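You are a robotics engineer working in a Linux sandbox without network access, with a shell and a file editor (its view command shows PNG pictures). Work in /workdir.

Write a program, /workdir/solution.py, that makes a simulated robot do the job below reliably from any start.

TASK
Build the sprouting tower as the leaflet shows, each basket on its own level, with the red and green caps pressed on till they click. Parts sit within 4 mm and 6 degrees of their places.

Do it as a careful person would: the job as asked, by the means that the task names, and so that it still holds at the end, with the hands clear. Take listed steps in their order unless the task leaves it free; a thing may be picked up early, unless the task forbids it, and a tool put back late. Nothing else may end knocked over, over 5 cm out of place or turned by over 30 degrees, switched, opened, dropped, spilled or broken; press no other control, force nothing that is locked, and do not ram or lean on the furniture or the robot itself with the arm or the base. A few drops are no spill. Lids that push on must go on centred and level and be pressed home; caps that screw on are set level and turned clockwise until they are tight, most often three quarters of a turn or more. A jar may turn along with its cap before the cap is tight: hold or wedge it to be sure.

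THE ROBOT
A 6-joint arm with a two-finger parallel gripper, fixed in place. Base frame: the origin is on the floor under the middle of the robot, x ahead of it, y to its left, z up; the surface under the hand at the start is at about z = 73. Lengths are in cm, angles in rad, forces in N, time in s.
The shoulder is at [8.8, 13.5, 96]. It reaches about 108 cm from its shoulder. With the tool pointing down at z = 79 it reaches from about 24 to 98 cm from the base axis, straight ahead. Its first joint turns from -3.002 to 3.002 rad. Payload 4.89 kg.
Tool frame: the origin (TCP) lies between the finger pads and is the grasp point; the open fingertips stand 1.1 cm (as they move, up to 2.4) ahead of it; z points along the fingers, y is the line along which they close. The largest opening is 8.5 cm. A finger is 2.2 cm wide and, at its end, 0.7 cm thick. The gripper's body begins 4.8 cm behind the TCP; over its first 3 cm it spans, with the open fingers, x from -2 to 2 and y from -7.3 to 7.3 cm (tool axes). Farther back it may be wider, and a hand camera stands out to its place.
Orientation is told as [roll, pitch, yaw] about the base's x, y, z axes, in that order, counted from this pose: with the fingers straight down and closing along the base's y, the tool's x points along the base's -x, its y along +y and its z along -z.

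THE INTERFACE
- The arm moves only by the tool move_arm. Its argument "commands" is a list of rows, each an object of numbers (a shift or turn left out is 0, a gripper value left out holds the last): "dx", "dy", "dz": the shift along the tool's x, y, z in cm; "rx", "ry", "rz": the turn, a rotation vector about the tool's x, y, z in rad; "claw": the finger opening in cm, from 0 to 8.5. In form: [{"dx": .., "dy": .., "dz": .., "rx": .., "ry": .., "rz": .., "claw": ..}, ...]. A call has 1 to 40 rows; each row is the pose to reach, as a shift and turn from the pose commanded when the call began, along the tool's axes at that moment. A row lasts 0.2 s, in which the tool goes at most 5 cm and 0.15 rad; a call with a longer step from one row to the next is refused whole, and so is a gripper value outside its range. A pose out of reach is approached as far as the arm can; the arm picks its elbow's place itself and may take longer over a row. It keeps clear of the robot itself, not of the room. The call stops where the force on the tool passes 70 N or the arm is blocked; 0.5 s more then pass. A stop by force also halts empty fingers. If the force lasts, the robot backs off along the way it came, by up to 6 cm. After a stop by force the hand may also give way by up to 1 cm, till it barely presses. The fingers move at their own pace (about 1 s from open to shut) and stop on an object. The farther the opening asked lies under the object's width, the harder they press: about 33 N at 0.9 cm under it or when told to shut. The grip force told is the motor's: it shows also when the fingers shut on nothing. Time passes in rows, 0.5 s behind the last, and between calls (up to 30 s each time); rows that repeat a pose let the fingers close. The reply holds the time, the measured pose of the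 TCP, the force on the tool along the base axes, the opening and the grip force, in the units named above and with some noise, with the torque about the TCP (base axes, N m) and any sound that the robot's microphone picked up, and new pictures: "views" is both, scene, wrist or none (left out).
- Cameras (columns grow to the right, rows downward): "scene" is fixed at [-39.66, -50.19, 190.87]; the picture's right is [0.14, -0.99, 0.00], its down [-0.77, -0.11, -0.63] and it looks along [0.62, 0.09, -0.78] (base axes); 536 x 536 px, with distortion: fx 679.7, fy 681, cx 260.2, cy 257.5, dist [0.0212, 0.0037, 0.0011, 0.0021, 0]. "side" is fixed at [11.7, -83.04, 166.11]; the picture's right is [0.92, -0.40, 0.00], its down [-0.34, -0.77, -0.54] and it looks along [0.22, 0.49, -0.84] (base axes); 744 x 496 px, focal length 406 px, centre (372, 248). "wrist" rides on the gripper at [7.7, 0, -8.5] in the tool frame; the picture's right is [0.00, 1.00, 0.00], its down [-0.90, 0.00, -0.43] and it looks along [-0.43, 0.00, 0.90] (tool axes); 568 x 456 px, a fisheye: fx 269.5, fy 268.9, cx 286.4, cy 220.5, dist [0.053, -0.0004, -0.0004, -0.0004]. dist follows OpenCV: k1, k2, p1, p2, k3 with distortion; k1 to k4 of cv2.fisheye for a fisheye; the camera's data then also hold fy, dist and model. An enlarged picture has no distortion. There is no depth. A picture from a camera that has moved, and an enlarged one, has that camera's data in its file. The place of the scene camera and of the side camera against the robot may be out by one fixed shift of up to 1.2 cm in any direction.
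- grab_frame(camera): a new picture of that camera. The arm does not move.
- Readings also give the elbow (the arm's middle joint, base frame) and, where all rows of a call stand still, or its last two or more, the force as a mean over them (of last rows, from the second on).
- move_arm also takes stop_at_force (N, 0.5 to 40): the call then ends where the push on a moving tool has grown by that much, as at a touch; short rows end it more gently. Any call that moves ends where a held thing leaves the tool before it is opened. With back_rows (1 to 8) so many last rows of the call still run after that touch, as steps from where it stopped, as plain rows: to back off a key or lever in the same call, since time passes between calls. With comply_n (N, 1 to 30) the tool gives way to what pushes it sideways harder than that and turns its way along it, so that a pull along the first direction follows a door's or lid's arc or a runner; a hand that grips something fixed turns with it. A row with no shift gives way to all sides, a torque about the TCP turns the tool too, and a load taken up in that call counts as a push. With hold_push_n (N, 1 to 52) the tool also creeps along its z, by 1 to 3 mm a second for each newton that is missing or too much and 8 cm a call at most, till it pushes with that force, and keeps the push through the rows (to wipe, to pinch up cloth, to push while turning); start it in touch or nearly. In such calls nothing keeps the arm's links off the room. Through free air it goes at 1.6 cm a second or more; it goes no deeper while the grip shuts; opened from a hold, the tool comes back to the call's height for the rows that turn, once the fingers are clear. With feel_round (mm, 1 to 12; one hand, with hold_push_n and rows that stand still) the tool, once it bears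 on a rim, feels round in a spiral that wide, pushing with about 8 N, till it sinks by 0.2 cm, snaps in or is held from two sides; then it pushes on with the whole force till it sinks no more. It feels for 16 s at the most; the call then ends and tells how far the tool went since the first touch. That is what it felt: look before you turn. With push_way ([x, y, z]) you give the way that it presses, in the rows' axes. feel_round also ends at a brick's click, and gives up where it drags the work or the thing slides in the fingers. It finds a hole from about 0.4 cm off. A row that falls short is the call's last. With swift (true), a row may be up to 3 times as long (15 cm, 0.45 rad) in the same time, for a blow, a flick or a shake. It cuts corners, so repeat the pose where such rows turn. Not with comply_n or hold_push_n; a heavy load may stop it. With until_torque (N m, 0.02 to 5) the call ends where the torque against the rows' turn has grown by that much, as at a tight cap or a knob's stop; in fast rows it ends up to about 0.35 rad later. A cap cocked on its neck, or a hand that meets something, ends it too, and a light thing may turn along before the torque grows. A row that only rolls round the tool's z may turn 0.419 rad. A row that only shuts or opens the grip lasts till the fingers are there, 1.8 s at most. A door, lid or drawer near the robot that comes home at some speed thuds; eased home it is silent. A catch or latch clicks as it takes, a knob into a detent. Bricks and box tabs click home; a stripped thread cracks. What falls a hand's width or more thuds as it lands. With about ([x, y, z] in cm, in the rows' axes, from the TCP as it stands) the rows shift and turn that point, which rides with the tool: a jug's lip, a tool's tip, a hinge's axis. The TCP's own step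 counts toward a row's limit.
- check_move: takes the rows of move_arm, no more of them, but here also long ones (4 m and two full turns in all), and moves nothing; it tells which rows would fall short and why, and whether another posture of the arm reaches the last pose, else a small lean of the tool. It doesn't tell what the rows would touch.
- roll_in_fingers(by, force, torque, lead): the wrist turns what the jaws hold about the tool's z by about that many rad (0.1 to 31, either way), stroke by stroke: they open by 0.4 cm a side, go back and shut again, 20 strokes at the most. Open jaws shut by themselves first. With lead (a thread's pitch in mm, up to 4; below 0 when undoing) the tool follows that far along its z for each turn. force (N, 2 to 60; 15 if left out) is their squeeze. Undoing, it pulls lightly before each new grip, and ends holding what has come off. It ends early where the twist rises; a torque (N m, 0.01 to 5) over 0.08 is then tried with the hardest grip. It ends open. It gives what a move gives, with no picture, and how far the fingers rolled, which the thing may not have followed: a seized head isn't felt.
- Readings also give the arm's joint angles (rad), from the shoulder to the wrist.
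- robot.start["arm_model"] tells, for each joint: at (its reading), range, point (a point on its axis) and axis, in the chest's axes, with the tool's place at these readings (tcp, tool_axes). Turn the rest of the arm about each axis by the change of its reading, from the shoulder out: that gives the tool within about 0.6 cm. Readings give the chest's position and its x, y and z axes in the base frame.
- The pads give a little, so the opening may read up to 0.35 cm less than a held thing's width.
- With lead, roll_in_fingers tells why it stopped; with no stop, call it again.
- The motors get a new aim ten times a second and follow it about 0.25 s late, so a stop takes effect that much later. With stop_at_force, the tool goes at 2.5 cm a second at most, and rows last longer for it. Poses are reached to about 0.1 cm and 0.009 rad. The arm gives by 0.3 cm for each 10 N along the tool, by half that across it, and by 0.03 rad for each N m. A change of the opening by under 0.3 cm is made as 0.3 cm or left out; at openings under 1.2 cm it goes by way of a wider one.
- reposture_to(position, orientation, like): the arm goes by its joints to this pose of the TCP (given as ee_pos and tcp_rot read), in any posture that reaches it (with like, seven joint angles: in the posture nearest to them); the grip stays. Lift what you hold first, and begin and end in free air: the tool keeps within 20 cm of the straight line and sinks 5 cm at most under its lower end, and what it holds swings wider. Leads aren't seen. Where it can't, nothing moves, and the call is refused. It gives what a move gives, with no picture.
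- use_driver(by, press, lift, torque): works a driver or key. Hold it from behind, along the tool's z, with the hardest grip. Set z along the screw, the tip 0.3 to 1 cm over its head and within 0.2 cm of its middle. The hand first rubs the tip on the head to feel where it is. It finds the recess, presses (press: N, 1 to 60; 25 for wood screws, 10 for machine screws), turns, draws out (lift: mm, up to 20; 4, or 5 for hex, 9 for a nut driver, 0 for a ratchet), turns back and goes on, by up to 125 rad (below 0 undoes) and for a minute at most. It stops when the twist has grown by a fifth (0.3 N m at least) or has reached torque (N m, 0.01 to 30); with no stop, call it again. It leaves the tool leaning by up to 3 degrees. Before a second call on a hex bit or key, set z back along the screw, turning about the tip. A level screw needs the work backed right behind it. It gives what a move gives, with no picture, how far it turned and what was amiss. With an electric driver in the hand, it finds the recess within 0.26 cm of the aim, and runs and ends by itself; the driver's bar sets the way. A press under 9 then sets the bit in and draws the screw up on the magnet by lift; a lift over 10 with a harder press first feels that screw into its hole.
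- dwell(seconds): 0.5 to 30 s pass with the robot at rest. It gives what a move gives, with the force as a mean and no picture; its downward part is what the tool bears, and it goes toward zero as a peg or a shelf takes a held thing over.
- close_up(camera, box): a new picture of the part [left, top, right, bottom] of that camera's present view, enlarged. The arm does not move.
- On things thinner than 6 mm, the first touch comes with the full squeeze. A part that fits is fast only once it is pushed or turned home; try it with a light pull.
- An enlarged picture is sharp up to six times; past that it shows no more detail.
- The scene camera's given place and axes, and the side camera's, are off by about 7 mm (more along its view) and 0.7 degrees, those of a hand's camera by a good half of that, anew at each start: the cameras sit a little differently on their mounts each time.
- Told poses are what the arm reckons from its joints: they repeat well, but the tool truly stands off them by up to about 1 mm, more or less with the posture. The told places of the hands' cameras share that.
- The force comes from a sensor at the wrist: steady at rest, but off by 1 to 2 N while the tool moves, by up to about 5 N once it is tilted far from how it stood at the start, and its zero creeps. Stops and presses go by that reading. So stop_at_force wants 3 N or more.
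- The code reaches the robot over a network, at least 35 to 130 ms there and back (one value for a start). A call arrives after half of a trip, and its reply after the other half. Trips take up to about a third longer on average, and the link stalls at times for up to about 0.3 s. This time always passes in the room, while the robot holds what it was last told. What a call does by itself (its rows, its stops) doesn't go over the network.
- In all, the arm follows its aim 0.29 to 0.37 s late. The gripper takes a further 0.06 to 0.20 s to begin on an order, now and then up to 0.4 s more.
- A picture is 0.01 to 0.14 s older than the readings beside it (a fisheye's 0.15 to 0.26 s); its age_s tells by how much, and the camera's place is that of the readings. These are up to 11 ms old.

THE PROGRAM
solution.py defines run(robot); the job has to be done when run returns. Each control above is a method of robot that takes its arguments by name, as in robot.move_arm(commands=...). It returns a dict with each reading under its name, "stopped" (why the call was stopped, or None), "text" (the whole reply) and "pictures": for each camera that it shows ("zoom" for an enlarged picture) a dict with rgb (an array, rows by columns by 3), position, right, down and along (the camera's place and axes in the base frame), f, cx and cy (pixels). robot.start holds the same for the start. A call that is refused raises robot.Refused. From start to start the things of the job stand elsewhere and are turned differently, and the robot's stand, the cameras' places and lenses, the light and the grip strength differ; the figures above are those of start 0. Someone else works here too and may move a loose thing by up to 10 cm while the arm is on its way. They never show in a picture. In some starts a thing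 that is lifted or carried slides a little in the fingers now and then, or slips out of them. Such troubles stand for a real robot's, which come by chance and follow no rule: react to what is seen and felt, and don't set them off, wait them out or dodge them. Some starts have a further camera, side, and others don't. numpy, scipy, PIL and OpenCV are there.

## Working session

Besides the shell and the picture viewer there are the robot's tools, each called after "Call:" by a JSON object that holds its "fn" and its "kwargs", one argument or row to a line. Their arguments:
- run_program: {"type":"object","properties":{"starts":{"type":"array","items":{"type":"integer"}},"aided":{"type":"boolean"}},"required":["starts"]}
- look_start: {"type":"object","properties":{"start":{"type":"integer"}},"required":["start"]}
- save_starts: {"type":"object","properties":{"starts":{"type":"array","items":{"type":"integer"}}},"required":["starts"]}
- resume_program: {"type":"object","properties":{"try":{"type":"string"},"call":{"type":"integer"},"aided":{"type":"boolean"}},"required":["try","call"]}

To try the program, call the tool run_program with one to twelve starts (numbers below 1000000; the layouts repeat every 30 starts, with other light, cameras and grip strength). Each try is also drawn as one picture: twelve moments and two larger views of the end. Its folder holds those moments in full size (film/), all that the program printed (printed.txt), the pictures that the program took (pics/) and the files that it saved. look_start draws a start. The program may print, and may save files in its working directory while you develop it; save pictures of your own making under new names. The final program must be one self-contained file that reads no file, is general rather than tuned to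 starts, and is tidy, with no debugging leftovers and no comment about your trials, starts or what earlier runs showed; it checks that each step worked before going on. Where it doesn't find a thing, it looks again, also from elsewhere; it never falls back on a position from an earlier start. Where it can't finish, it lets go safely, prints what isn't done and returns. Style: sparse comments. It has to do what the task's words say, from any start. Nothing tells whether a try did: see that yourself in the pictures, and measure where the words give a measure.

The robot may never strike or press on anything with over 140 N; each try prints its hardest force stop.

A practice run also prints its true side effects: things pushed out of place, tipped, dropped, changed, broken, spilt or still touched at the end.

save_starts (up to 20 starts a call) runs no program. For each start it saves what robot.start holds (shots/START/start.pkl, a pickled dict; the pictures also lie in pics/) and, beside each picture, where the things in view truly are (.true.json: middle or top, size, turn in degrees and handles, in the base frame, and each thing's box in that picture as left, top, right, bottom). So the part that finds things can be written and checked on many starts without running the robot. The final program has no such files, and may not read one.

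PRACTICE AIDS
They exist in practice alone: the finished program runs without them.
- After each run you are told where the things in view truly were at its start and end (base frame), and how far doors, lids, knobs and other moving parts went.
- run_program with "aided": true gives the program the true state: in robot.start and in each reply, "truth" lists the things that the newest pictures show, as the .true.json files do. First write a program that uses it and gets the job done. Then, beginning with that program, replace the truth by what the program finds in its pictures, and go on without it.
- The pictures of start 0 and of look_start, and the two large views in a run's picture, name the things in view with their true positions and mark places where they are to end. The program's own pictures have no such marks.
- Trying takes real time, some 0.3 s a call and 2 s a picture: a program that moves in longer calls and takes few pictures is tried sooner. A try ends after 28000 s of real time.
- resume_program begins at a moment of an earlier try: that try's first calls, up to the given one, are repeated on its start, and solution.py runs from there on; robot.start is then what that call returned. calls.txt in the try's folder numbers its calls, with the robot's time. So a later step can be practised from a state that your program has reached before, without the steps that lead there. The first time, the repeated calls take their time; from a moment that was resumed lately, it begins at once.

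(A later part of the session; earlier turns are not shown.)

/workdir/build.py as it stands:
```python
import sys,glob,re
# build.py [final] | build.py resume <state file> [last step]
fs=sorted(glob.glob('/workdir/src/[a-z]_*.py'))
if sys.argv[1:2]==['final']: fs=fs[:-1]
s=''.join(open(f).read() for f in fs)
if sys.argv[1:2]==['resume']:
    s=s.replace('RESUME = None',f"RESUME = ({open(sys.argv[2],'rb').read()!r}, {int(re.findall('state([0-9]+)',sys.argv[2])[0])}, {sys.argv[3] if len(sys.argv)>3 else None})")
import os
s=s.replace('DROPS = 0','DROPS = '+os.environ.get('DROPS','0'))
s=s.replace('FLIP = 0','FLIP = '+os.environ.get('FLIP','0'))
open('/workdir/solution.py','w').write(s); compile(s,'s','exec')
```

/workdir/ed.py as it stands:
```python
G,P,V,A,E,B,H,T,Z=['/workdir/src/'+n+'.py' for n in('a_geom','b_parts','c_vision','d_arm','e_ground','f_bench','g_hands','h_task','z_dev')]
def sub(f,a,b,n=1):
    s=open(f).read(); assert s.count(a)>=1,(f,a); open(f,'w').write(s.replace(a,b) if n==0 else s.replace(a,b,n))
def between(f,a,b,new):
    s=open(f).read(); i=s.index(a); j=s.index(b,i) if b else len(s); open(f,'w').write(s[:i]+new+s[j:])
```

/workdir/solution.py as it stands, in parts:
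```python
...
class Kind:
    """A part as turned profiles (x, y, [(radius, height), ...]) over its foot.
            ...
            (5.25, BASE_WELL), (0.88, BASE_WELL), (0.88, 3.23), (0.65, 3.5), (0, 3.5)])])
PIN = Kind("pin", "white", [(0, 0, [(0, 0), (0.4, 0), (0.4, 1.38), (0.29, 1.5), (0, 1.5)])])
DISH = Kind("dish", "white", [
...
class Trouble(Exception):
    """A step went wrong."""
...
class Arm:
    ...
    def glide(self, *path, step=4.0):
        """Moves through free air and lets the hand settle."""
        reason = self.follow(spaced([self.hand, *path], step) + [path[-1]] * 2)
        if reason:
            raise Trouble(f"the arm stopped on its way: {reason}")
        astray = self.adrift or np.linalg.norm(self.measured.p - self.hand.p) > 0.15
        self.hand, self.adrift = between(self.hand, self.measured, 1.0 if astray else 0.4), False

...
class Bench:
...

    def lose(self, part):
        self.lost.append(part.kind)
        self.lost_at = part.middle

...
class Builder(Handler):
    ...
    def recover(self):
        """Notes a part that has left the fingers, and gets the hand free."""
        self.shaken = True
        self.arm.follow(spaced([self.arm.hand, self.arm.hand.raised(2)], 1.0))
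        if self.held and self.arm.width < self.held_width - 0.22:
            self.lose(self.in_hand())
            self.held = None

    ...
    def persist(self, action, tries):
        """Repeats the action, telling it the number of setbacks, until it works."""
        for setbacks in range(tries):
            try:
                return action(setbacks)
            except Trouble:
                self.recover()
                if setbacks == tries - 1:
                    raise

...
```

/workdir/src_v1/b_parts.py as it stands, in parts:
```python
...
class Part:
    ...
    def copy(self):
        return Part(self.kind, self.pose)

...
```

View /workdir/tmp/a.png

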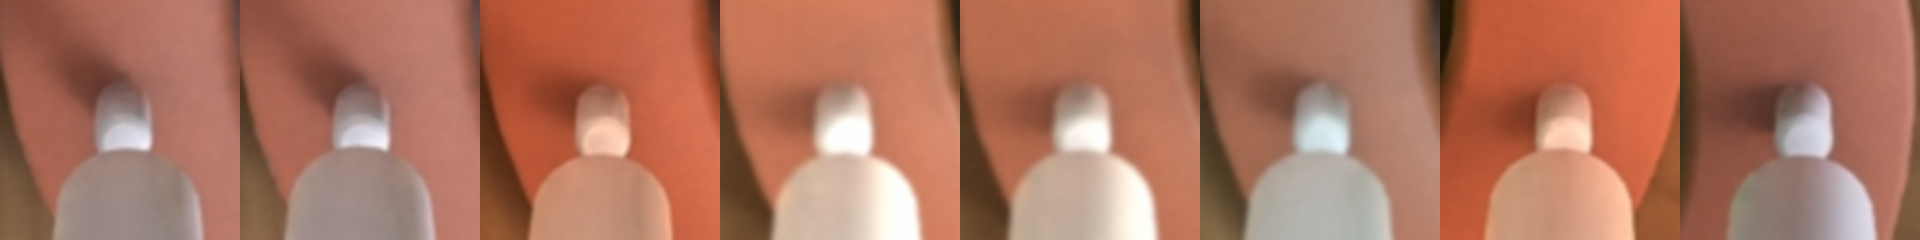

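```bash
cd /workdir; python - <<'EOF'
from ed import *
sub(P,'PIN = Kind("pin", "white"','PIN = Kind("pin", "grey"')
EOF
python o5.py; python build.py final; python -m pyflakes solution.py 2>&1 | head; awk 'length>120' solution.py | wc -l; grep -n -i -E "start [0-9]|trial run|debug|open\(|pickle" solution.py | head; wc -l solution.py; cp solution.py final_v2.py; md5sum solution.py; head -5 runs/041_start108/calls.txt | cut -c1-200; sed -n 488,493p runs/041_start108/calls.txt | cut -c1-200
```

```text
[(0.5, '041_start108', 99), (0.53, '041_start108', 106), (0.54, '041_start108', 65), (0.57, '040_start186', 97), (0.58, '041_start105', 97), (0.6, '041_start165', 63), (0.61, '040_start186', 104), (0.61, '041_start141', 63)] 0.68
python3.13: No module named pyflakes
0
1695 solution.py
e5d442a80b42152590de597b2e2a4811  solution.py
1 4.4 s move_arm
2 4.5 s grab_frame
3 7.2 s move_arm
4 7.3 s grab_frame
5 11.7 s move_arm
488 906.8 s move_arm
489 908.6 s move_arm
490 909.9 s move_arm
491 911.7 s move_arm
492 914.4 s move_arm
493 914.5 s grab_frame
```

```bash
cd /workdir; python - <<'EOF'
from ed import *
sub(T,'''            except Trouble:
                self.recover()
''','''            except Trouble as trouble:
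                print(f"Setback: {trouble}.")
                self.recover()
''')
sub(A,'''raise Trouble(f"the arm stopped on its way: {reason}")''','''raise Trouble(f"the move ended early ({reason.split(';')[0]})")''')
sub(B,'''    def lose(self, part):
''','''    def lose(self, part):
        print(f"A {part.kind.name} has gone astray.")
''')
EOF
python build.py final; cp solution.py final_v2.py; md5sum solution.py
```

```text
e7087179cc49b0e3f3e8f47025a1c23b  solution.py
```

Call:
{"fn": "run_program", "kwargs": {
  "starts": [1205,1206,1207,1208,1209,1210]
}}

```text
start 1205: the program ran to its end; ended at 912 s after 509 calls; force stops 0; side effects: none; picture: runs/042_start1205/film.png
truly, at the start (base frame, cm): sprouting tower base middle [52.1, -35.5, 75.3], turned -16.0 degrees; wheatgrass basket middle [30.7, -72.6, 76.3], turned 62.0 degrees; long post middle [58.6, -13.0, 79.1], turned -138.0 degrees; long post middle [62.3, -17.1, 79.1], turned -138.0 degrees; long post middle [62.7, -9.4, 79.1], turned -138.0 degrees; sprouting dish middle [74.0, -3.8, 74.6], turned -51.0 degrees; red cabbage basket middle [28.6, -47.8, 76.3], turned -137.0 degrees; short post middle [93.1, -16.9, 78.0], turned -138.0 degrees; short post middle [89.4, -12.8, 78.0], turned -138.0 degrees; short post middle [89.0, -20.6, 78.0], turned -138.0 degrees; sprouting dish middle [76.3, -25.1, 74.6], turned -138.0 degrees; wheat grain basket middle [44.3, -65.2, 76.3], turned -110.0 degrees; clear dome middle [15.8, -60.5, 77.7], turned -137.0 degrees; siphon cap middle [39.7, -56.7, 74.4], turned -3.0 degrees; siphon cap middle [26.3, -56.9, 74.4], turned 153.0 degrees; post cap middle [35.1, -58.8, 74.5], turned 179.0 degrees
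truly, at the end (base frame, cm): sprouting tower base middle [52.1, -35.5, 75.3], turned -16.0 degrees; wheatgrass basket middle [52.0, -35.5, 77.2], turned 62.0 degrees; long post middle [54.0, -28.7, 81.8], turned -154.0 degrees; long post middle [57.0, -40.6, 81.8], turned -93.0 degrees; long post middle [45.2, -37.3, 81.8], turned -139.0 degrees; sprouting dish middle [52.4, -34.3, 86.1], turned -16.0 degrees; red cabbage basket middle [52.0, -35.6, 88.2], turned -120.0 degrees; short post middle [57.0, -40.6, 90.5], turned -169.0 degrees; short post middle [54.0, -28.7, 90.5], turned -168.0 degrees; short post middle [45.2, -37.3, 90.5], turned -109.0 degrees; sprouting dish middle [53.0, -36.5, 93.7], turned -136.0 degrees; wheat grain basket middle [52.0, -35.5, 95.8], turned -106.0 degrees; clear dome middle [52.1, -35.5, 97.2], turned -137.0 degrees; siphon cap middle [52.1, -35.6, 94.2], turned 59.0 degrees; siphon cap middle [52.1, -35.6, 86.6], turned 134.0 degrees; post cap middle [57.1, -40.6, 94.8], turned -150.0 degrees
Setback: the move ended early (stopped in row 6: the held thing left the tool).
A green cap has gone astray.
Setback: the fingers missed the green cap.
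A green cap has gone astray.
Setback: the green cap is not where it was.

start 1206: the program ran to its end; ended at 859 s after 478 calls; force stops 0; side effects: none; picture: runs/042_start1206/film.png
truly, at the start (base frame, cm): sprouting tower base middle [54.8, -33.5, 75.3], turned -167.0 degrees; wheatgrass basket middle [38.5, -74.0, 76.3], turned -135.0 degrees; long post middle [64.0, -14.4, 79.1], turned -135.0 degrees; long post middle [67.9, -18.3, 79.1], turned -135.0 degrees; long post middle [67.9, -10.5, 79.1], turned -135.0 degrees; sprouting dish middle [80.8, -5.7, 74.6], turned -135.0 degrees; red cabbage basket middle [36.5, -46.1, 76.3], turned -135.0 degrees; short post middle [98.7, -16.4, 78.0], turned -135.0 degrees; short post middle [94.8, -12.5, 78.0], turned -135.0 degrees; short post middle [94.8, -20.3, 78.0], turned -135.0 degrees; sprouting dish middle [82.3, -25.5, 74.6], turned -135.0 degrees; wheat grain basket middle [50.0, -60.2, 76.3], turned 142.0 degrees; clear dome middle [29.3, -56.8, 77.7], turned -43.0 degrees; siphon cap middle [42.6, -63.5, 74.4], turned -45.0 degrees; siphon cap middle [34.8, -64.0, 74.4], turned -22.0 degrees; post cap middle [45.2, -67.4, 74.5], turned -110.0 degrees
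truly, at the end (base frame, cm): sprouting tower base middle [54.8, -33.5, 75.3], turned -167.0 degrees; wheatgrass basket middle [54.7, -33.4, 77.2], turned -136.0 degrees; long post middle [59.9, -28.6, 81.8], turned -167.0 degrees; long post middle [56.4, -40.4, 81.8], turned -107.0 degrees; long post middle [48.0, -31.4, 81.8], turned -137.0 degrees; sprouting dish middle [55.0, -34.8, 86.1], turned -167.0 degrees; red cabbage basket middle [54.7, -33.5, 88.2], turned -136.0 degrees; short post middle [60.0, -28.6, 90.5], turned -152.0 degrees; short post middle [48.0, -31.5, 90.5], turned -151.0 degrees; sprouting dish middle [55.1, -34.8, 93.7], turned -167.0 degrees; wheat grain basket middle [54.8, -33.5, 95.8], turned 141.0 degrees; clear dome middle [54.8, -33.5, 97.2], turned -45.0 degrees; siphon cap middle [54.8, -33.5, 94.2], turned 86.0 degrees; siphon cap middle [54.7, -33.5, 86.6], turned 86.0 degrees; post cap middle [56.4, -40.4, 94.8], turned -134.0 degrees; post cap middle [48.0, -31.5, 94.8], turned -95.0 degrees

start 1207: the program ran to its end; ended at 932 s after 484 calls; force stops 0; side effects: none; picture: runs/042_start1207/film.png
truly, at the start (base frame, cm): sprouting tower base middle [37.1, -22.6, 75.3], turned -139.0 degrees; wheatgrass basket middle [22.4, -61.8, 76.3], turned 129.0 degrees; long post middle [47.3, -2.9, 79.1], turned -135.0 degrees; long post middle [51.2, -6.8, 79.1], turned -135.0 degrees; long post middle [51.2, 1.0, 79.1], turned -135.0 degrees; sprouting dish middle [64.1, 5.7, 74.6], turned -135.0 degrees; red cabbage basket middle [16.5, -35.4, 76.3], turned 7.0 degrees; short post middle [81.9, -5.0, 78.0], turned -135.0 degrees; short post middle [78.0, -1.2, 78.0], turned -135.0 degrees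; short post middle [78.0, -8.9, 78.0], turned -135.0 degrees; sprouting dish middle [65.0, -14.8, 74.6], turned -135.0 degrees; wheat grain basket middle [31.7, -51.2, 76.3], turned -131.0 degrees; clear dome middle [2.9, -52.8, 77.7], turned 180.0 degrees; siphon cap middle [23.7, -47.8, 74.4], turned 33.0 degrees; siphon cap middle [8.7, -44.0, 74.4], turned 167.0 degrees; post cap middle [17.0, -47.9, 74.5], turned 104.0 degrees
truly, at the end (base frame, cm): sprouting tower base middle [37.1, -22.6, 75.3], turned -139.0 degrees; wheatgrass basket middle [37.1, -22.5, 77.2], turned 125.0 degrees; long post middle [39.4, -15.9, 81.8], turned -153.0 degrees; long post middle [41.8, -27.9, 81.8], turned -79.0 degrees; long post middle [30.2, -24.0, 81.8], turned -153.0 degrees; sprouting dish middle [38.0, -23.6, 86.1], turned -139.0 degrees; red cabbage basket middle [37.1, -22.6, 88.2], turned 3.0 degrees; short post middle [41.8, -28.0, 90.5], turned -110.0 degrees; short post middle [39.4, -15.9, 90.5], turned -169.0 degrees; short post middle [30.2, -24.0, 90.5], turned -153.0 degrees; sprouting dish middle [35.9, -22.8, 93.7], turned 101.0 degrees; wheat grain basket middle [37.2, -22.5, 95.8], turned -135.0 degrees; clear dome middle [37.2, -22.5, 97.2], turned 176.0 degrees; siphon cap middle [37.2, -22.6, 94.2], turned -124.0 degrees; siphon cap middle [37.1, -22.6, 86.6], turned -137.0 degrees; post cap middle [39.4, -15.9, 94.8], turned -171.0 degrees

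start 1208: the program ran to its end; ended at 847 s after 445 calls; force stops 0; side effects: none; picture: runs/042_start1208/film.png
truly, at the start (base frame, cm): sprouting tower base middle [56.4, -28.9, 75.3], turned 95.0 degrees; wheatgrass basket middle [34.5, -69.1, 76.3], turned 44.0 degrees; long post middle [66.1, -4.2, 79.1], turned -134.0 degrees; long post middle [70.0, -8.0, 79.1], turned -134.0 degrees; long post middle [69.9, -0.3, 79.1], turned -134.0 degrees; sprouting dish middle [82.7, 4.7, 74.6], turned -134.0 degrees; red cabbage basket middle [33.4, -38.8, 76.3], turned 145.0 degrees; short post middle [100.7, -5.6, 78.0], turned -134.0 degrees; short post middle [96.8, -1.8, 78.0], turned -134.0 degrees; short post middle [96.9, -9.6, 78.0], turned -134.0 degrees; sprouting dish middle [84.5, -15.0, 74.6], turned -134.0 degrees; wheat grain basket middle [48.8, -55.4, 76.3], turned -133.0 degrees; clear dome middle [21.5, -54.5, 77.7], turned -133.0 degrees; siphon cap middle [36.5, -46.2, 74.4], turned -170.0 degrees; siphon cap middle [27.8, -47.4, 74.4], turned 68.0 degrees; post cap middle [28.6, -58.8, 74.5], turned -120.0 degrees
truly, at the end (base frame, cm): sprouting tower base middle [56.4, -28.9, 75.3], turned 95.0 degrees; wheatgrass basket middle [56.4, -28.8, 77.2], turned 49.0 degrees; long post middle [59.4, -22.5, 81.8], turned -144.0 degrees; long post middle [60.4, -34.7, 81.8], turned -84.0 degrees; long post middle [49.3, -29.5, 81.8], turned -143.0 degrees; sprouting dish middle [57.1, -30.0, 86.1], turned -145.0 degrees; red cabbage basket middle [56.4, -28.8, 88.2], turned 149.0 degrees; short post middle [60.4, -34.7, 90.5], turned -128.0 degrees; short post middle [59.4, -22.4, 90.5], turned -144.0 degrees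; short post middle [49.3, -29.5, 90.5], turned -144.0 degrees; sprouting dish middle [57.1, -30.0, 93.7], turned -145.0 degrees; wheat grain basket middle [56.4, -28.9, 95.8], turned -129.0 degrees; clear dome middle [56.4, -28.9, 97.2], turned -128.0 degrees; siphon cap middle [56.4, -28.9, 94.2], turned -145.0 degrees; siphon cap middle [56.4, -28.9, 86.6], turned 100.0 degrees; post cap middle [49.3, -29.5, 94.8], turned -72.0 degrees

start 1209: the program ran to its end; ended at 905 s after 492 calls; force stops 0; side effects: none; picture: runs/042_start1209/film.png
truly, at the start (base frame, cm): sprouting tower base middle [42.8, -34.7, 75.3], turned -17.0 degrees; wheatgrass basket middle [22.1, -74.8, 76.3], turned 95.0 degrees; long post middle [50.6, -13.3, 79.1], turned -136.0 degrees; long post middle [54.5, -17.3, 79.1], turned -136.0 degrees; long post middle [54.5, -9.5, 79.1], turned -136.0 degrees; sprouting dish middle [67.6, -4.9, 74.6], turned -136.0 degrees; red cabbage basket middle [22.6, -46.7, 76.3], turned -135.0 degrees; short post middle [85.2, -15.8, 78.0], turned -136.0 degrees; short post middle [81.4, -11.9, 78.0], turned -136.0 degrees; short post middle [81.3, -19.7, 78.0], turned -136.0 degrees; sprouting dish middle [68.7, -24.7, 74.6], turned -136.0 degrees; wheat grain basket middle [36.6, -65.3, 76.3], turned -20.0 degrees; clear dome middle [12.2, -56.0, 77.7], turned -99.0 degrees; siphon cap middle [31.7, -58.8, 74.4], turned 123.0 degrees; siphon cap middle [40.1, -57.1, 74.4], turned -157.0 degrees; post cap middle [18.0, -64.2, 74.5], turned 33.0 degrees
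truly, at the end (base frame, cm): sprouting tower base middle [42.8, -34.7, 75.3], turned -17.0 degrees; wheatgrass basket middle [42.8, -34.7, 77.2], turned 96.0 degrees; long post middle [44.8, -28.0, 81.8], turned -153.0 degrees; long post middle [47.6, -40.0, 81.8], turned 132.0 degrees; long post middle [35.9, -36.3, 81.8], turned -152.0 degrees; sprouting dish middle [43.7, -35.7, 86.1], turned -137.0 degrees; red cabbage basket middle [42.8, -34.7, 88.2], turned -136.0 degrees; short post middle [47.6, -39.9, 90.5], turned 163.0 degrees; short post middle [44.8, -28.0, 90.5], turned -167.0 degrees; short post middle [35.9, -36.4, 90.5], turned -109.0 degrees; sprouting dish middle [43.6, -35.7, 93.7], turned -137.0 degrees; wheat grain basket middle [42.7, -34.7, 95.8], turned -21.0 degrees; clear dome middle [42.8, -34.8, 97.2], turned -101.0 degrees; siphon cap middle [42.8, -34.8, 86.6], turned 133.0 degrees; siphon cap middle [42.7, -34.8, 94.2], turned -123.0 degrees; post cap middle [47.6, -39.9, 94.8], turned 49.0 degrees

start 1210: the program ran to its end; ended at 888 s after 456 calls; force stops 0; side effects: none; picture: runs/042_start1210/film.png
truly, at the start (base frame, cm): sprouting tower base middle [52.3, -28.2, 75.3], turned 44.0 degrees; wheatgrass basket middle [35.0, -71.1, 76.3], turned -135.0 degrees; long post middle [59.4, -12.4, 79.1], turned -136.0 degrees; long post middle [63.2, -16.4, 79.1], turned -136.0 degrees; long post middle [63.4, -8.6, 79.1], turned -136.0 degrees; sprouting dish middle [75.4, -1.3, 74.6], turned -126.0 degrees; red cabbage basket middle [33.2, -43.1, 76.3], turned -135.0 degrees; short post middle [94.0, -15.1, 78.0], turned -136.0 degrees; short post middle [90.2, -11.2, 78.0], turned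 -136.0 degrees; short post middle [90.1, -18.9, 78.0], turned -136.0 degrees; sprouting dish middle [77.5, -23.9, 74.6], turned -136.0 degrees; wheat grain basket middle [48.1, -58.0, 76.3], turned -135.0 degrees; clear dome middle [20.8, -56.2, 77.7], turned -135.0 degrees; siphon cap middle [39.1, -47.2, 74.4], turned 109.0 degrees; siphon cap middle [39.5, -61.4, 74.4], turned -75.0 degrees; post cap middle [31.3, -61.6, 74.5], turned -147.0 degrees
truly, at the end (base frame, cm): sprouting tower base middle [52.3, -28.2, 75.3], turned 44.0 degrees; wheatgrass basket middle [52.3, -28.2, 77.2], turned -135.0 degrees; long post middle [59.2, -26.5, 81.8], turned 163.0 degrees; long post middle [50.4, -35.1, 81.8], turned -106.0 degrees; long post middle [47.4, -23.2, 81.8], turned -136.0 degrees; sprouting dish middle [52.0, -29.6, 86.1], turned 164.0 degrees; red cabbage basket middle [52.3, -28.3, 88.2], turned -136.0 degrees; short post middle [50.5, -35.2, 90.5], turned -107.0 degrees; short post middle [59.2, -26.5, 90.5], turned 179.0 degrees; short post middle [47.4, -23.2, 90.5], turned 179.0 degrees; sprouting dish middle [53.6, -28.0, 93.7], turned -76.0 degrees; wheat grain basket middle [52.3, -28.2, 95.8], turned -135.0 degrees; clear dome middle [52.3, -28.4, 97.2], turned -135.0 degrees; siphon cap middle [52.3, -28.3, 86.6], turned 88.0 degrees; siphon cap middle [52.4, -28.3, 94.2], turned -1.0 degrees; post cap middle [50.5, -35.2, 94.8], turned -6.0 degrees
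```

Call:
{"fn": "run_program", "kwargs": {
  "starts": [1211,1212,1213,1216,1217,1219]
}}

```text
start 1211: the program ran to its end; ended at 907 s after 477 calls; force stops 0; side effects: none; picture: runs/043_start1211/film.png
truly, at the start (base frame, cm): sprouting tower base middle [53.2, -24.0, 75.3], turned -140.0 degrees; wheatgrass basket middle [34.7, -59.9, 76.3], turned 44.0 degrees; long post middle [53.6, -2.4, 79.1], turned -135.0 degrees; long post middle [57.5, -6.3, 79.1], turned -135.0 degrees; long post middle [57.5, 1.5, 79.1], turned -135.0 degrees; sprouting dish middle [70.5, 6.3, 74.6], turned -135.0 degrees; red cabbage basket middle [30.5, -36.3, 76.3], turned -37.0 degrees; short post middle [88.3, -4.5, 78.0], turned -135.0 degrees; short post middle [84.4, -0.6, 78.0], turned -135.0 degrees; short post middle [84.4, -8.3, 78.0], turned -135.0 degrees; sprouting dish middle [71.9, -13.5, 74.6], turned -135.0 degrees; wheat grain basket middle [41.6, -49.6, 76.3], turned -53.0 degrees; clear dome middle [15.2, -46.3, 77.7], turned 53.0 degrees; siphon cap middle [26.0, -50.4, 74.4], turned 68.0 degrees; siphon cap middle [30.0, -53.6, 74.4], turned -65.0 degrees; post cap middle [23.1, -53.6, 74.5], turned -40.0 degrees
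truly, at the end (base frame, cm): sprouting tower base middle [53.2, -24.0, 75.3], turned -140.0 degrees; wheatgrass basket middle [53.2, -24.0, 77.2], turned 39.0 degrees; long post middle [55.6, -17.4, 81.8], turned -140.0 degrees; long post middle [57.8, -29.5, 81.8], turned -95.0 degrees; long post middle [46.2, -25.3, 81.8], turned -155.0 degrees; sprouting dish middle [54.1, -25.1, 86.1], turned -140.0 degrees; red cabbage basket middle [53.2, -24.1, 88.2], turned -42.0 degrees; short post middle [57.8, -29.5, 90.5], turned -95.0 degrees; short post middle [55.7, -17.4, 90.5], turned -170.0 degrees; short post middle [46.2, -25.4, 90.5], turned -154.0 degrees; sprouting dish middle [54.1, -25.1, 93.7], turned -140.0 degrees; wheat grain basket middle [53.2, -24.1, 95.8], turned -43.0 degrees; clear dome middle [53.2, -24.0, 97.2], turned 64.0 degrees; siphon cap middle [53.2, -24.1, 86.6], turned 87.0 degrees; siphon cap middle [53.2, -24.1, 94.2], turned -95.0 degrees; post cap middle [55.7, -17.4, 94.8], turned 6.0 degrees

start 1212: the program ran to its end; ended at 884 s after 477 calls; force stops 0; side effects: none; picture: runs/043_start1212/film.png
truly, at the start (base frame, cm): sprouting tower base middle [46.7, -26.1, 75.3], turned 73.0 degrees; wheatgrass basket middle [26.2, -63.9, 76.3], turned -107.0 degrees; long post middle [51.9, -4.5, 79.1], turned -133.0 degrees; long post middle [55.9, -8.3, 79.1], turned -133.0 degrees; long post middle [55.7, -0.5, 79.1], turned -133.0 degrees; sprouting dish middle [68.6, 6.8, 74.6], turned -131.0 degrees; red cabbage basket middle [23.9, -35.1, 76.3], turned 40.0 degrees; short post middle [86.6, -5.7, 78.0], turned -133.0 degrees; short post middle [82.6, -1.9, 78.0], turned -133.0 degrees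; short post middle [82.8, -9.7, 78.0], turned -133.0 degrees; sprouting dish middle [70.5, -15.2, 74.6], turned -133.0 degrees; wheat grain basket middle [40.2, -47.3, 76.3], turned -172.0 degrees; clear dome middle [16.0, -48.5, 77.7], turned -138.0 degrees; siphon cap middle [28.1, -47.7, 74.4], turned 46.0 degrees; siphon cap middle [7.5, -50.5, 74.4], turned 27.0 degrees; post cap middle [30.5, -52.3, 74.5], turned -40.0 degrees
truly, at the end (base frame, cm): sprouting tower base middle [46.7, -26.1, 75.3], turned 73.0 degrees; wheatgrass basket middle [46.6, -26.0, 77.2], turned -109.0 degrees; long post middle [48.4, -33.1, 81.8], turned -105.0 degrees; long post middle [39.9, -24.0, 81.8], turned -135.0 degrees; sprouting dish middle [47.1, -27.4, 86.1], turned -167.0 degrees; red cabbage basket middle [46.7, -26.1, 88.2], turned 38.0 degrees; short post middle [48.3, -33.0, 90.5], turned -105.0 degrees; short post middle [51.9, -21.3, 90.5], turned -135.0 degrees; short post middle [40.0, -24.0, 90.5], turned -165.0 degrees; sprouting dish middle [47.0, -27.3, 93.7], turned -167.0 degrees; wheat grain basket middle [46.7, -26.0, 95.8], turned -174.0 degrees; clear dome middle [46.8, -26.1, 97.2], turned -140.0 degrees; siphon cap middle [46.7, -26.0, 94.2], turned 118.0 degrees; siphon cap middle [46.8, -26.1, 86.6], turned 45.0 degrees; post cap middle [40.0, -24.0, 94.8], turned 77.0 degrees; post cap middle [48.4, -33.0, 94.8], turned -78.0 degrees

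start 1213: the program ran to its end; ended at 904 s after 484 calls; force stops 0; side effects: none; picture: runs/043_start1213/film.png
truly, at the start (base frame, cm): sprouting tower base middle [48.6, -28.3, 75.3], turned 172.0 degrees; wheatgrass basket middle [31.2, -63.4, 76.3], turned -62.0 degrees; long post middle [53.8, -4.8, 79.1], turned -133.0 degrees; long post middle [57.8, -8.6, 79.1], turned -133.0 degrees; long post middle [57.6, -0.8, 79.1], turned -133.0 degrees; sprouting dish middle [70.4, 4.3, 74.6], turned -133.0 degrees; red cabbage basket middle [25.4, -38.2, 76.3], turned 74.0 degrees; short post middle [88.5, -5.9, 78.0], turned -133.0 degrees; short post middle [84.5, -2.1, 78.0], turned -133.0 degrees; short post middle [84.7, -9.9, 78.0], turned -133.0 degrees; sprouting dish middle [72.4, -15.5, 74.6], turned -133.0 degrees; wheat grain basket middle [41.0, -50.9, 76.3], turned -135.0 degrees; clear dome middle [13.8, -49.1, 77.7], turned -135.0 degrees; siphon cap middle [33.0, -45.0, 74.4], turned -123.0 degrees; siphon cap middle [21.8, -46.3, 74.4], turned 63.0 degrees; post cap middle [24.0, -51.2, 74.5], turned 12.0 degrees
truly, at the end (base frame, cm): sprouting tower base middle [48.6, -28.3, 75.3], turned 172.0 degrees; wheatgrass basket middle [48.6, -28.3, 77.2], turned -55.0 degrees; long post middle [55.2, -25.7, 81.8], turned 167.0 degrees; long post middle [47.6, -35.3, 81.8], turned -127.0 degrees; long post middle [43.0, -23.9, 81.8], turned -127.0 degrees; sprouting dish middle [48.4, -29.7, 86.1], turned 172.0 degrees; red cabbage basket middle [48.6, -28.3, 88.2], turned 81.0 degrees; short post middle [47.6, -35.4, 90.5], turned -127.0 degrees; short post middle [55.2, -25.6, 90.5], turned -156.0 degrees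; short post middle [43.0, -23.9, 90.5], turned -170.0 degrees; sprouting dish middle [49.8, -27.8, 93.7], turned -68.0 degrees; wheat grain basket middle [48.6, -28.2, 95.8], turned -128.0 degrees; clear dome middle [48.6, -28.3, 97.2], turned -128.0 degrees; siphon cap middle [48.6, -28.3, 94.2], turned -176.0 degrees; siphon cap middle [48.6, -28.4, 86.6], turned 126.0 degrees; post cap middle [55.2, -25.6, 94.8], turned -77.0 degrees

start 1216: the program ran to its end; ended at 836 s after 445 calls; force stops 0; side effects: none; picture: runs/043_start1216/film.png
truly, at the start (base frame, cm): sprouting tower base middle [52.2, -40.2, 75.3], turned 138.0 degrees; wheatgrass basket middle [31.5, -75.1, 76.3], turned -131.0 degrees; long post middle [57.3, -17.0, 79.1], turned -130.0 degrees; long post middle [61.5, -20.5, 79.1], turned -130.0 degrees; long post middle [60.8, -12.8, 79.1], turned -130.0 degrees; sprouting dish middle [73.2, -6.9, 74.6], turned -130.0 degrees; red cabbage basket middle [24.2, -47.8, 76.3], turned -93.0 degrees; short post middle [92.0, -15.9, 78.0], turned -130.0 degrees; short post middle [87.7, -12.4, 78.0], turned -130.0 degrees; short post middle [88.5, -20.1, 78.0], turned -130.0 degrees; sprouting dish middle [76.5, -26.4, 74.6], turned -130.0 degrees; wheat grain basket middle [43.7, -61.1, 76.3], turned -131.0 degrees; clear dome middle [16.4, -61.2, 77.7], turned -131.0 degrees; siphon cap middle [27.8, -66.2, 74.4], turned 145.0 degrees; siphon cap middle [31.7, -63.2, 74.4], turned 171.0 degrees; post cap middle [42.1, -68.8, 74.5], turned -33.0 degrees
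truly, at the end (base frame, cm): sprouting tower base middle [52.2, -40.2, 75.3], turned 138.0 degrees; wheatgrass basket middle [52.2, -40.2, 77.2], turned -128.0 degrees; long post middle [50.0, -33.4, 81.8], turned -141.0 degrees; long post middle [59.2, -41.6, 81.8], turned 174.0 degrees; long post middle [47.5, -45.4, 81.8], turned -141.0 degrees; sprouting dish middle [53.6, -40.5, 86.1], turned -102.0 degrees; red cabbage basket middle [52.3, -40.2, 88.2], turned -90.0 degrees; short post middle [59.2, -41.6, 90.5], turned 114.0 degrees; short post middle [50.0, -33.4, 90.5], turned -127.0 degrees; short post middle [47.5, -45.4, 90.5], turned -127.0 degrees; sprouting dish middle [53.5, -40.5, 93.7], turned -102.0 degrees; wheat grain basket middle [52.2, -40.1, 95.8], turned -128.0 degrees; clear dome middle [52.2, -40.1, 97.2], turned -128.0 degrees; siphon cap middle [52.2, -40.2, 94.2], turned 153.0 degrees; siphon cap middle [52.3, -40.2, 86.6], turned 108.0 degrees; post cap middle [59.2, -41.6, 94.8], turned -113.0 degrees
A green cap has gone astray.
Setback: the green cap is not where it was.

start 1217: the program ran to its end; ended at 874 s after 478 calls; force stops 0; side effects: none; picture: runs/043_start1217/film.png
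truly, at the start (base frame, cm): sprouting tower base middle [53.1, -22.7, 75.3], turned 57.0 degrees; wheatgrass basket middle [31.5, -60.5, 76.3], turned -135.0 degrees; long post middle [57.9, 1.1, 79.1], turned -142.0 degrees; long post middle [61.2, -3.3, 79.1], turned -142.0 degrees; long post middle [62.2, 4.5, 79.1], turned -142.0 degrees; sprouting dish middle [75.6, 7.6, 74.6], turned -142.0 degrees; red cabbage basket middle [29.7, -32.5, 76.3], turned -135.0 degrees; short post middle [92.0, -5.3, 78.0], turned -142.0 degrees; short post middle [88.6, -0.9, 78.0], turned -142.0 degrees; short post middle [87.7, -8.6, 78.0], turned -142.0 degrees; sprouting dish middle [74.6, -12.3, 74.6], turned -142.0 degrees; wheat grain basket middle [44.5, -47.4, 76.3], turned -135.0 degrees; clear dome middle [15.3, -46.3, 77.7], turned -47.0 degrees; siphon cap middle [32.1, -42.4, 74.4], turned -83.0 degrees; siphon cap middle [36.8, -50.5, 74.4], turned 36.0 degrees; post cap middle [22.9, -59.4, 74.5], turned 42.0 degrees
truly, at the end (base frame, cm): sprouting tower base middle [53.1, -22.7, 75.3], turned 57.0 degrees; wheatgrass basket middle [53.1, -22.7, 77.2], turned -139.0 degrees; long post middle [59.4, -19.6, 81.8], turned 170.0 degrees; long post middle [47.1, -18.8, 81.8], turned -146.0 degrees; long post middle [52.7, -29.8, 81.8], turned -116.0 degrees; sprouting dish middle [53.0, -24.1, 93.7], turned 177.0 degrees; red cabbage basket middle [53.0, -22.7, 88.2], turned -138.0 degrees; short post middle [52.7, -29.9, 90.5], turned -101.0 degrees; short post middle [47.1, -18.8, 90.5], turned -145.0 degrees; short post middle [59.4, -19.6, 90.5], turned 140.0 degrees; sprouting dish middle [53.0, -24.1, 86.1], turned 176.0 degrees; wheat grain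 basket middle [53.1, -22.7, 95.8], turned -138.0 degrees; clear dome middle [53.1, -22.8, 97.2], turned -35.0 degrees; siphon cap middle [53.1, -22.8, 86.6], turned 86.0 degrees; siphon cap middle [53.1, -22.8, 94.2], turned 11.0 degrees; post cap middle [47.1, -18.8, 94.8], turned 97.0 degrees

start 1219: the program ran to its end; ended at 1000 s after 531 calls; force stops 0; side effects: none; picture: runs/043_start1219/film.png
truly, at the start (base frame, cm): sprouting tower base middle [44.9, -24.4, 75.3], turned 37.0 degrees; wheatgrass basket middle [26.8, -58.7, 76.3], turned -131.0 degrees; long post middle [48.8, -2.5, 79.1], turned -136.0 degrees; long post middle [52.7, -6.4, 79.1], turned -136.0 degrees; long post middle [52.8, 1.4, 79.1], turned -136.0 degrees; sprouting dish middle [65.8, 6.0, 74.6], turned -136.0 degrees; red cabbage basket middle [23.0, -30.9, 76.3], turned -131.0 degrees; short post middle [83.5, -4.9, 78.0], turned -136.0 degrees; short post middle [79.6, -1.0, 78.0], turned -136.0 degrees; short post middle [79.6, -8.8, 78.0], turned -136.0 degrees; sprouting dish middle [69.4, -14.3, 74.6], turned -142.0 degrees; wheat grain basket middle [38.9, -44.7, 76.3], turned -131.0 degrees; clear dome middle [17.3, -42.5, 77.7], turned 155.0 degrees; siphon cap middle [29.5, -40.8, 74.4], turned -105.0 degrees; siphon cap middle [28.0, -35.8, 74.4], turned 120.0 degrees; post cap middle [19.2, -57.1, 74.5], turned 143.0 degrees
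truly, at the end (base frame, cm): sprouting tower base middle [44.9, -24.4, 75.3], turned 37.0 degrees; wheatgrass basket middle [44.9, -24.5, 77.2], turned -120.0 degrees; long post middle [51.9, -23.6, 81.8], turned 156.0 degrees; long post middle [42.1, -30.9, 81.8], turned -129.0 degrees; long post middle [40.7, -18.7, 81.8], turned -144.0 degrees; sprouting dish middle [44.4, -25.7, 86.1], turned 157.0 degrees; red cabbage basket middle [44.9, -24.5, 88.2], turned -125.0 degrees; short post middle [42.2, -31.0, 90.5], turned -129.0 degrees; short post middle [52.0, -23.6, 90.5], turned -174.0 degrees; short post middle [40.7, -18.8, 90.5], turned 171.0 degrees; sprouting dish middle [46.3, -24.2, 93.7], turned -83.0 degrees; wheat grain basket middle [44.9, -24.4, 95.8], turned -124.0 degrees; clear dome middle [44.9, -24.4, 97.2], turned 162.0 degrees; siphon cap middle [45.0, -24.4, 94.2], turned 95.0 degrees; siphon cap middle [44.9, -24.5, 86.6], turned -141.0 degrees; post cap middle [42.2, -31.0, 94.8], turned 46.0 degrees
Setback: the fingers missed the red cap.
A red cap has gone astray.
Setback: the red cap is not where it was.
Setback: the move ended early (stopped in row 6: the held thing left the tool).
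A dish has gone astray.
```

```bash
cd /workdir; md5sum solution.py final_v2.py; awk 'length>120' solution.py | wc -l; grep -n -E "DEV|pickle|open\(|truth" solution.py | head; python - <<'EOF'
import cv2,numpy as np,glob
fs=sorted(glob.glob('/workdir/runs/04[23]*/film.png'))
ims=[]
for f in fs:
    im=cv2.imread(f)[600:,700:1220]; im=cv2.resize(im,(480,370),interpolation=cv2.INTER_AREA); cv2.putText(im,f.split('/')[-2],(5,360),0,.7,(0,0,255),2); ims.append(im)
cv2.imwrite('/workdir/tmp/b.png',np.vstack([np.hstack(ims[i:i+4]) for i in range(0,12,4)]))
EOF
grep -c "Stopped" runs/04[23]*/printed.txt 2>/dev/null | tr '\n' ' '
```

```text
e7087179cc49b0e3f3e8f47025a1c23b  solution.py
e7087179cc49b0e3f3e8f47025a1c23b  final_v2.py
0
runs/042_start1205/printed.txt:0 runs/042_start1206/printed.txt:0 runs/042_start1207/printed.txt:0 runs/042_start1208/printed.txt:0 runs/042_start1209/printed.txt:0 runs/042_start1210/printed.txt:0 runs/043_start1211/printed.txt:0 runs/043_start1212/printed.txt:0 runs/043_start1213/printed.txt:0 runs/043_start1216/printed.txt:0 runs/043_start1217/printed.txt:0 runs/043_start1219/printed.txt:0 
```

View /workdir/tmp/b.png

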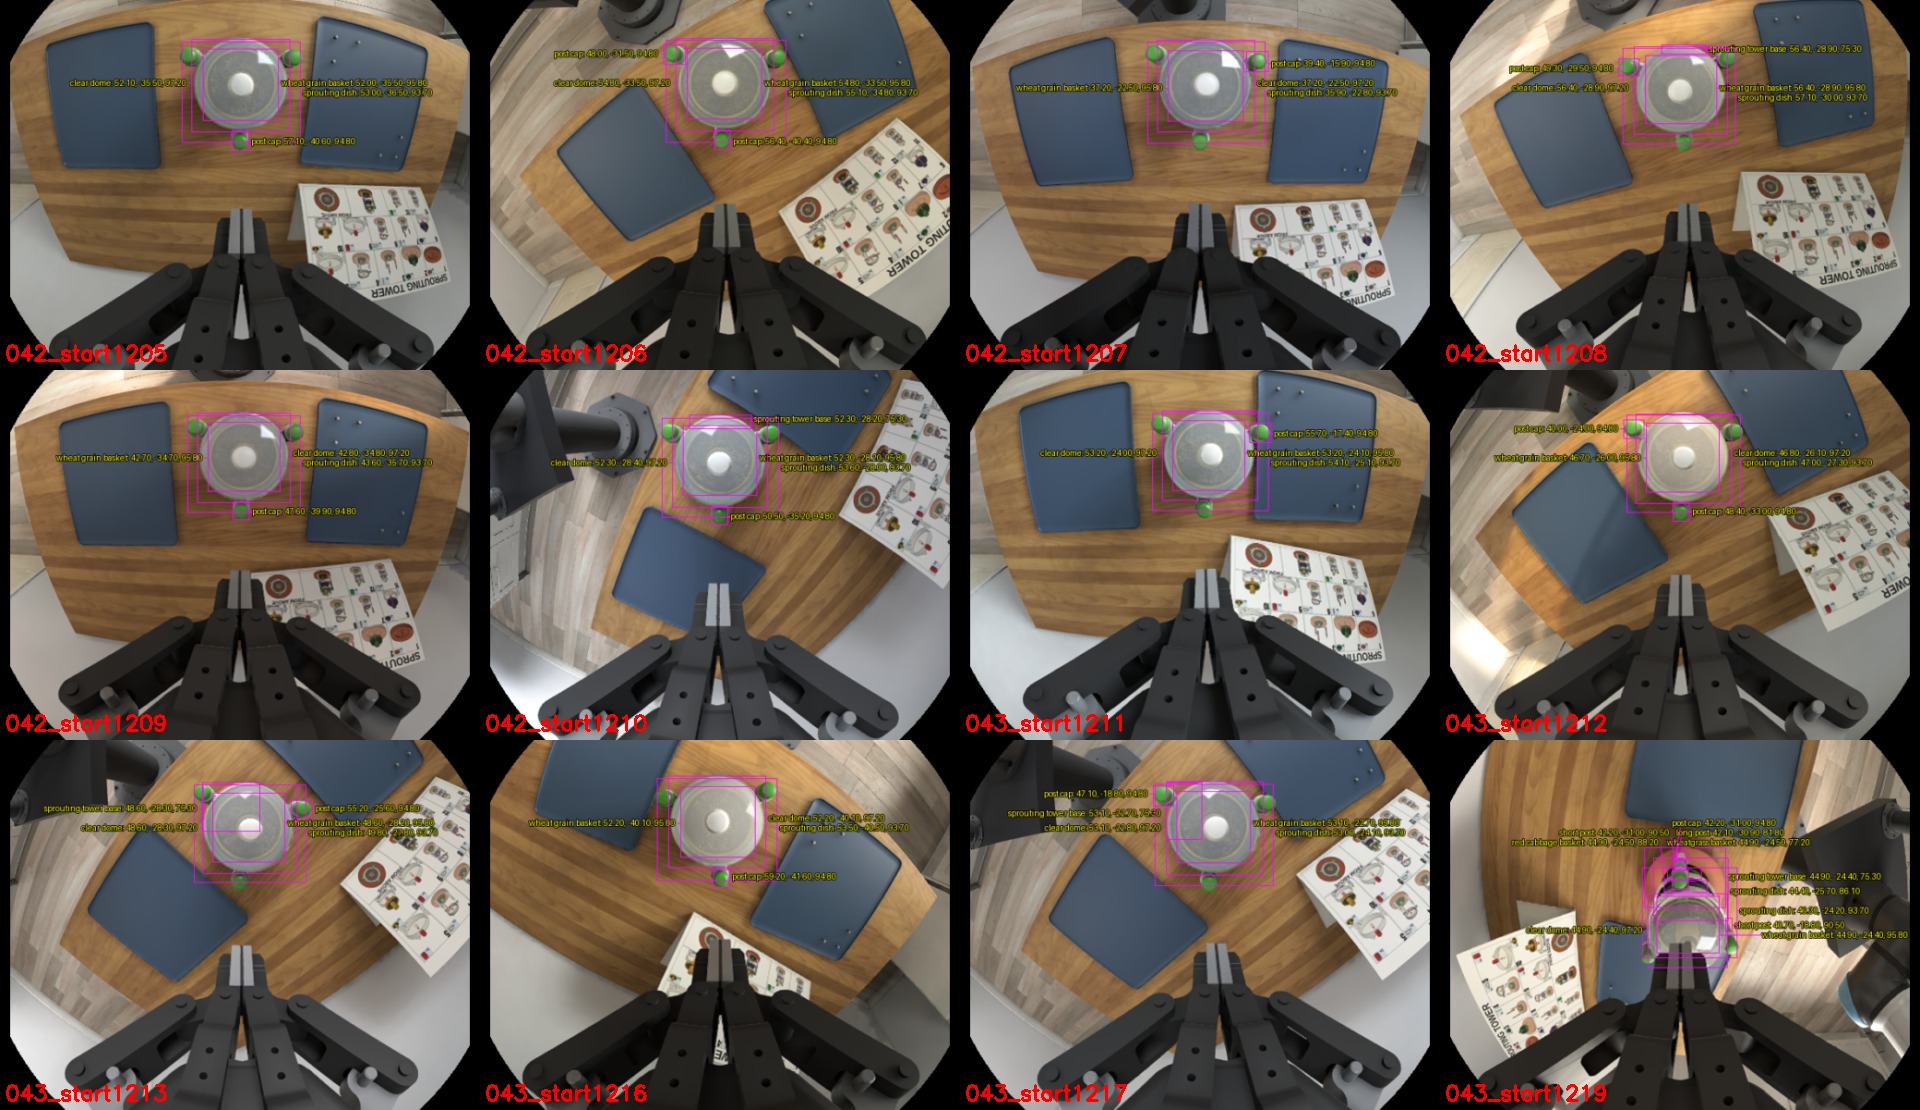

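View /workdir/runs/043_start1219/film.png

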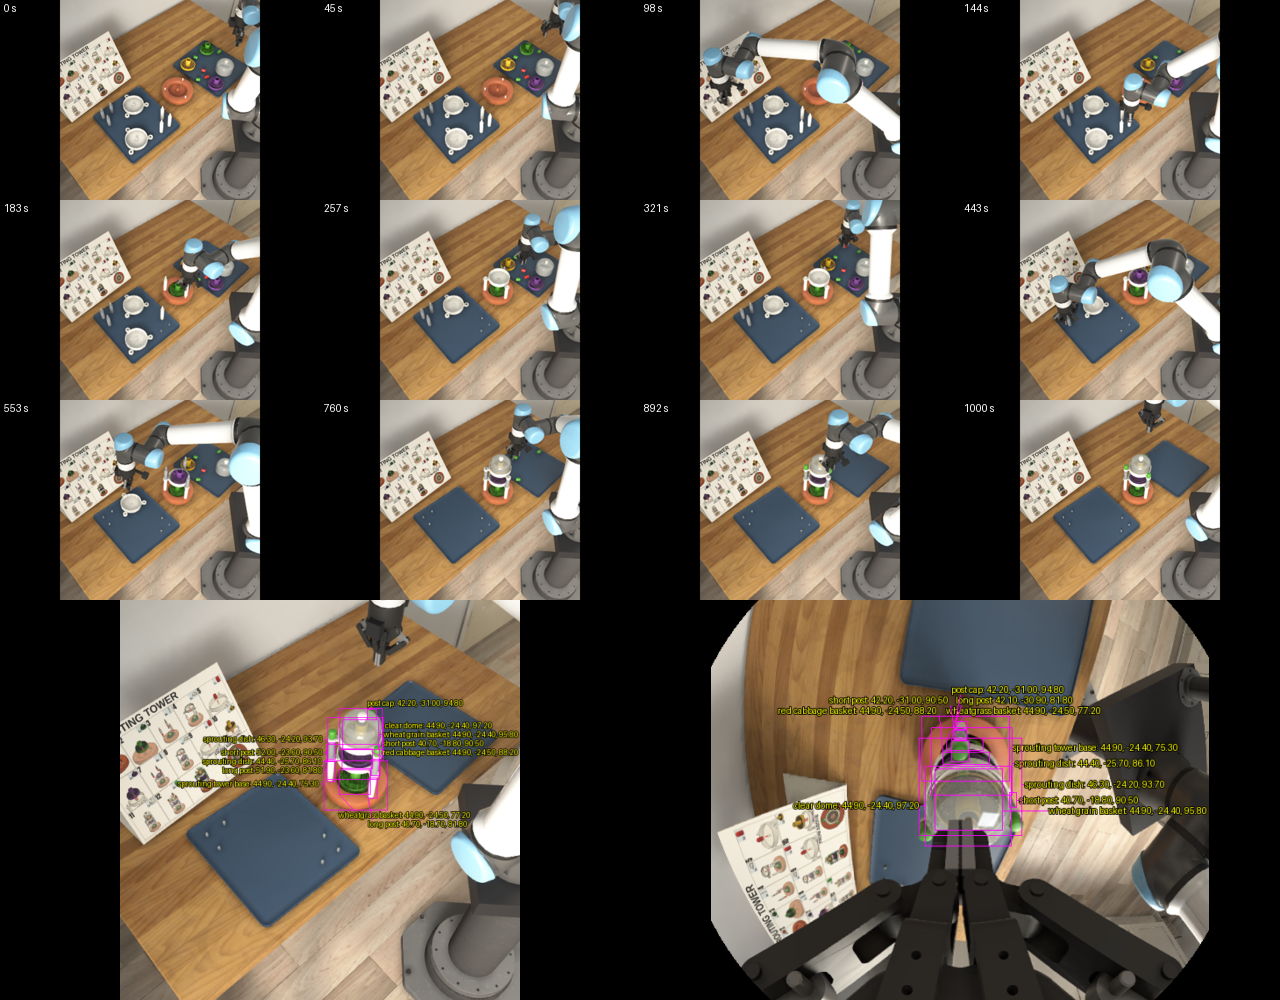

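```bash
cd /workdir; cat > o6.py <<'EOF'
import cv2,numpy as np,glob
sift=cv2.SIFT_create(contrastThreshold=.02); bf=cv2.BFMatcher()
def feats(im,mask=None): return sift.detectAndCompute(cv2.cvtColor(im,cv2.COLOR_BGR2GRAY),mask)
film=cv2.imread('runs/043_start1219/film.png')
quad=np.float32([[112,722],[218,662],[262,748],[137,846]]); W,H=316,220
ref=cv2.warpPerspective(film,cv2.getPerspectiveTransform(quad,np.float32([[0,0],[W,0],[W,H],[0,H]])),(W,H),flags=cv2.INTER_CUBIC)
k0,d0=feats(ref); ims=[]
for lay in range(30):
    best=(0,ref*0)
    for s in (120+lay,150+lay):
      for cam in ('scene','side'):
        im=cv2.resize(cv2.imread(f'shots/{s}/pics/000_{cam}.png'),None,fx=2,fy=2,interpolation=cv2.INTER_CUBIC); k,d=feats(im)
        m=[a for a,b in bf.knnMatch(d0,d,k=2) if a.distance<.8*b.distance]
        if len(m)<8: continue
        Hm,ok=cv2.findHomography(np.float32([k[a.trainIdx].pt for a in m]),np.float32([k0[a.queryIdx].pt for a in m]),cv2.RANSAC,3)
        if Hm is not None and ok.sum()>best[0]: best=(ok.sum(),cv2.warpPerspective(im,Hm,(W,H)))
    o=best[1].copy(); cv2.putText(o,str(lay),(4,18),0,.6,(0,0,255),2); ims.append(o)
cv2.imwrite('tmp/b.png',np.vstack([np.hstack(ims[i:i+6]) for i in range(0,30,6)]))
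EOF
python o6.py
```

```text
(no output)
```

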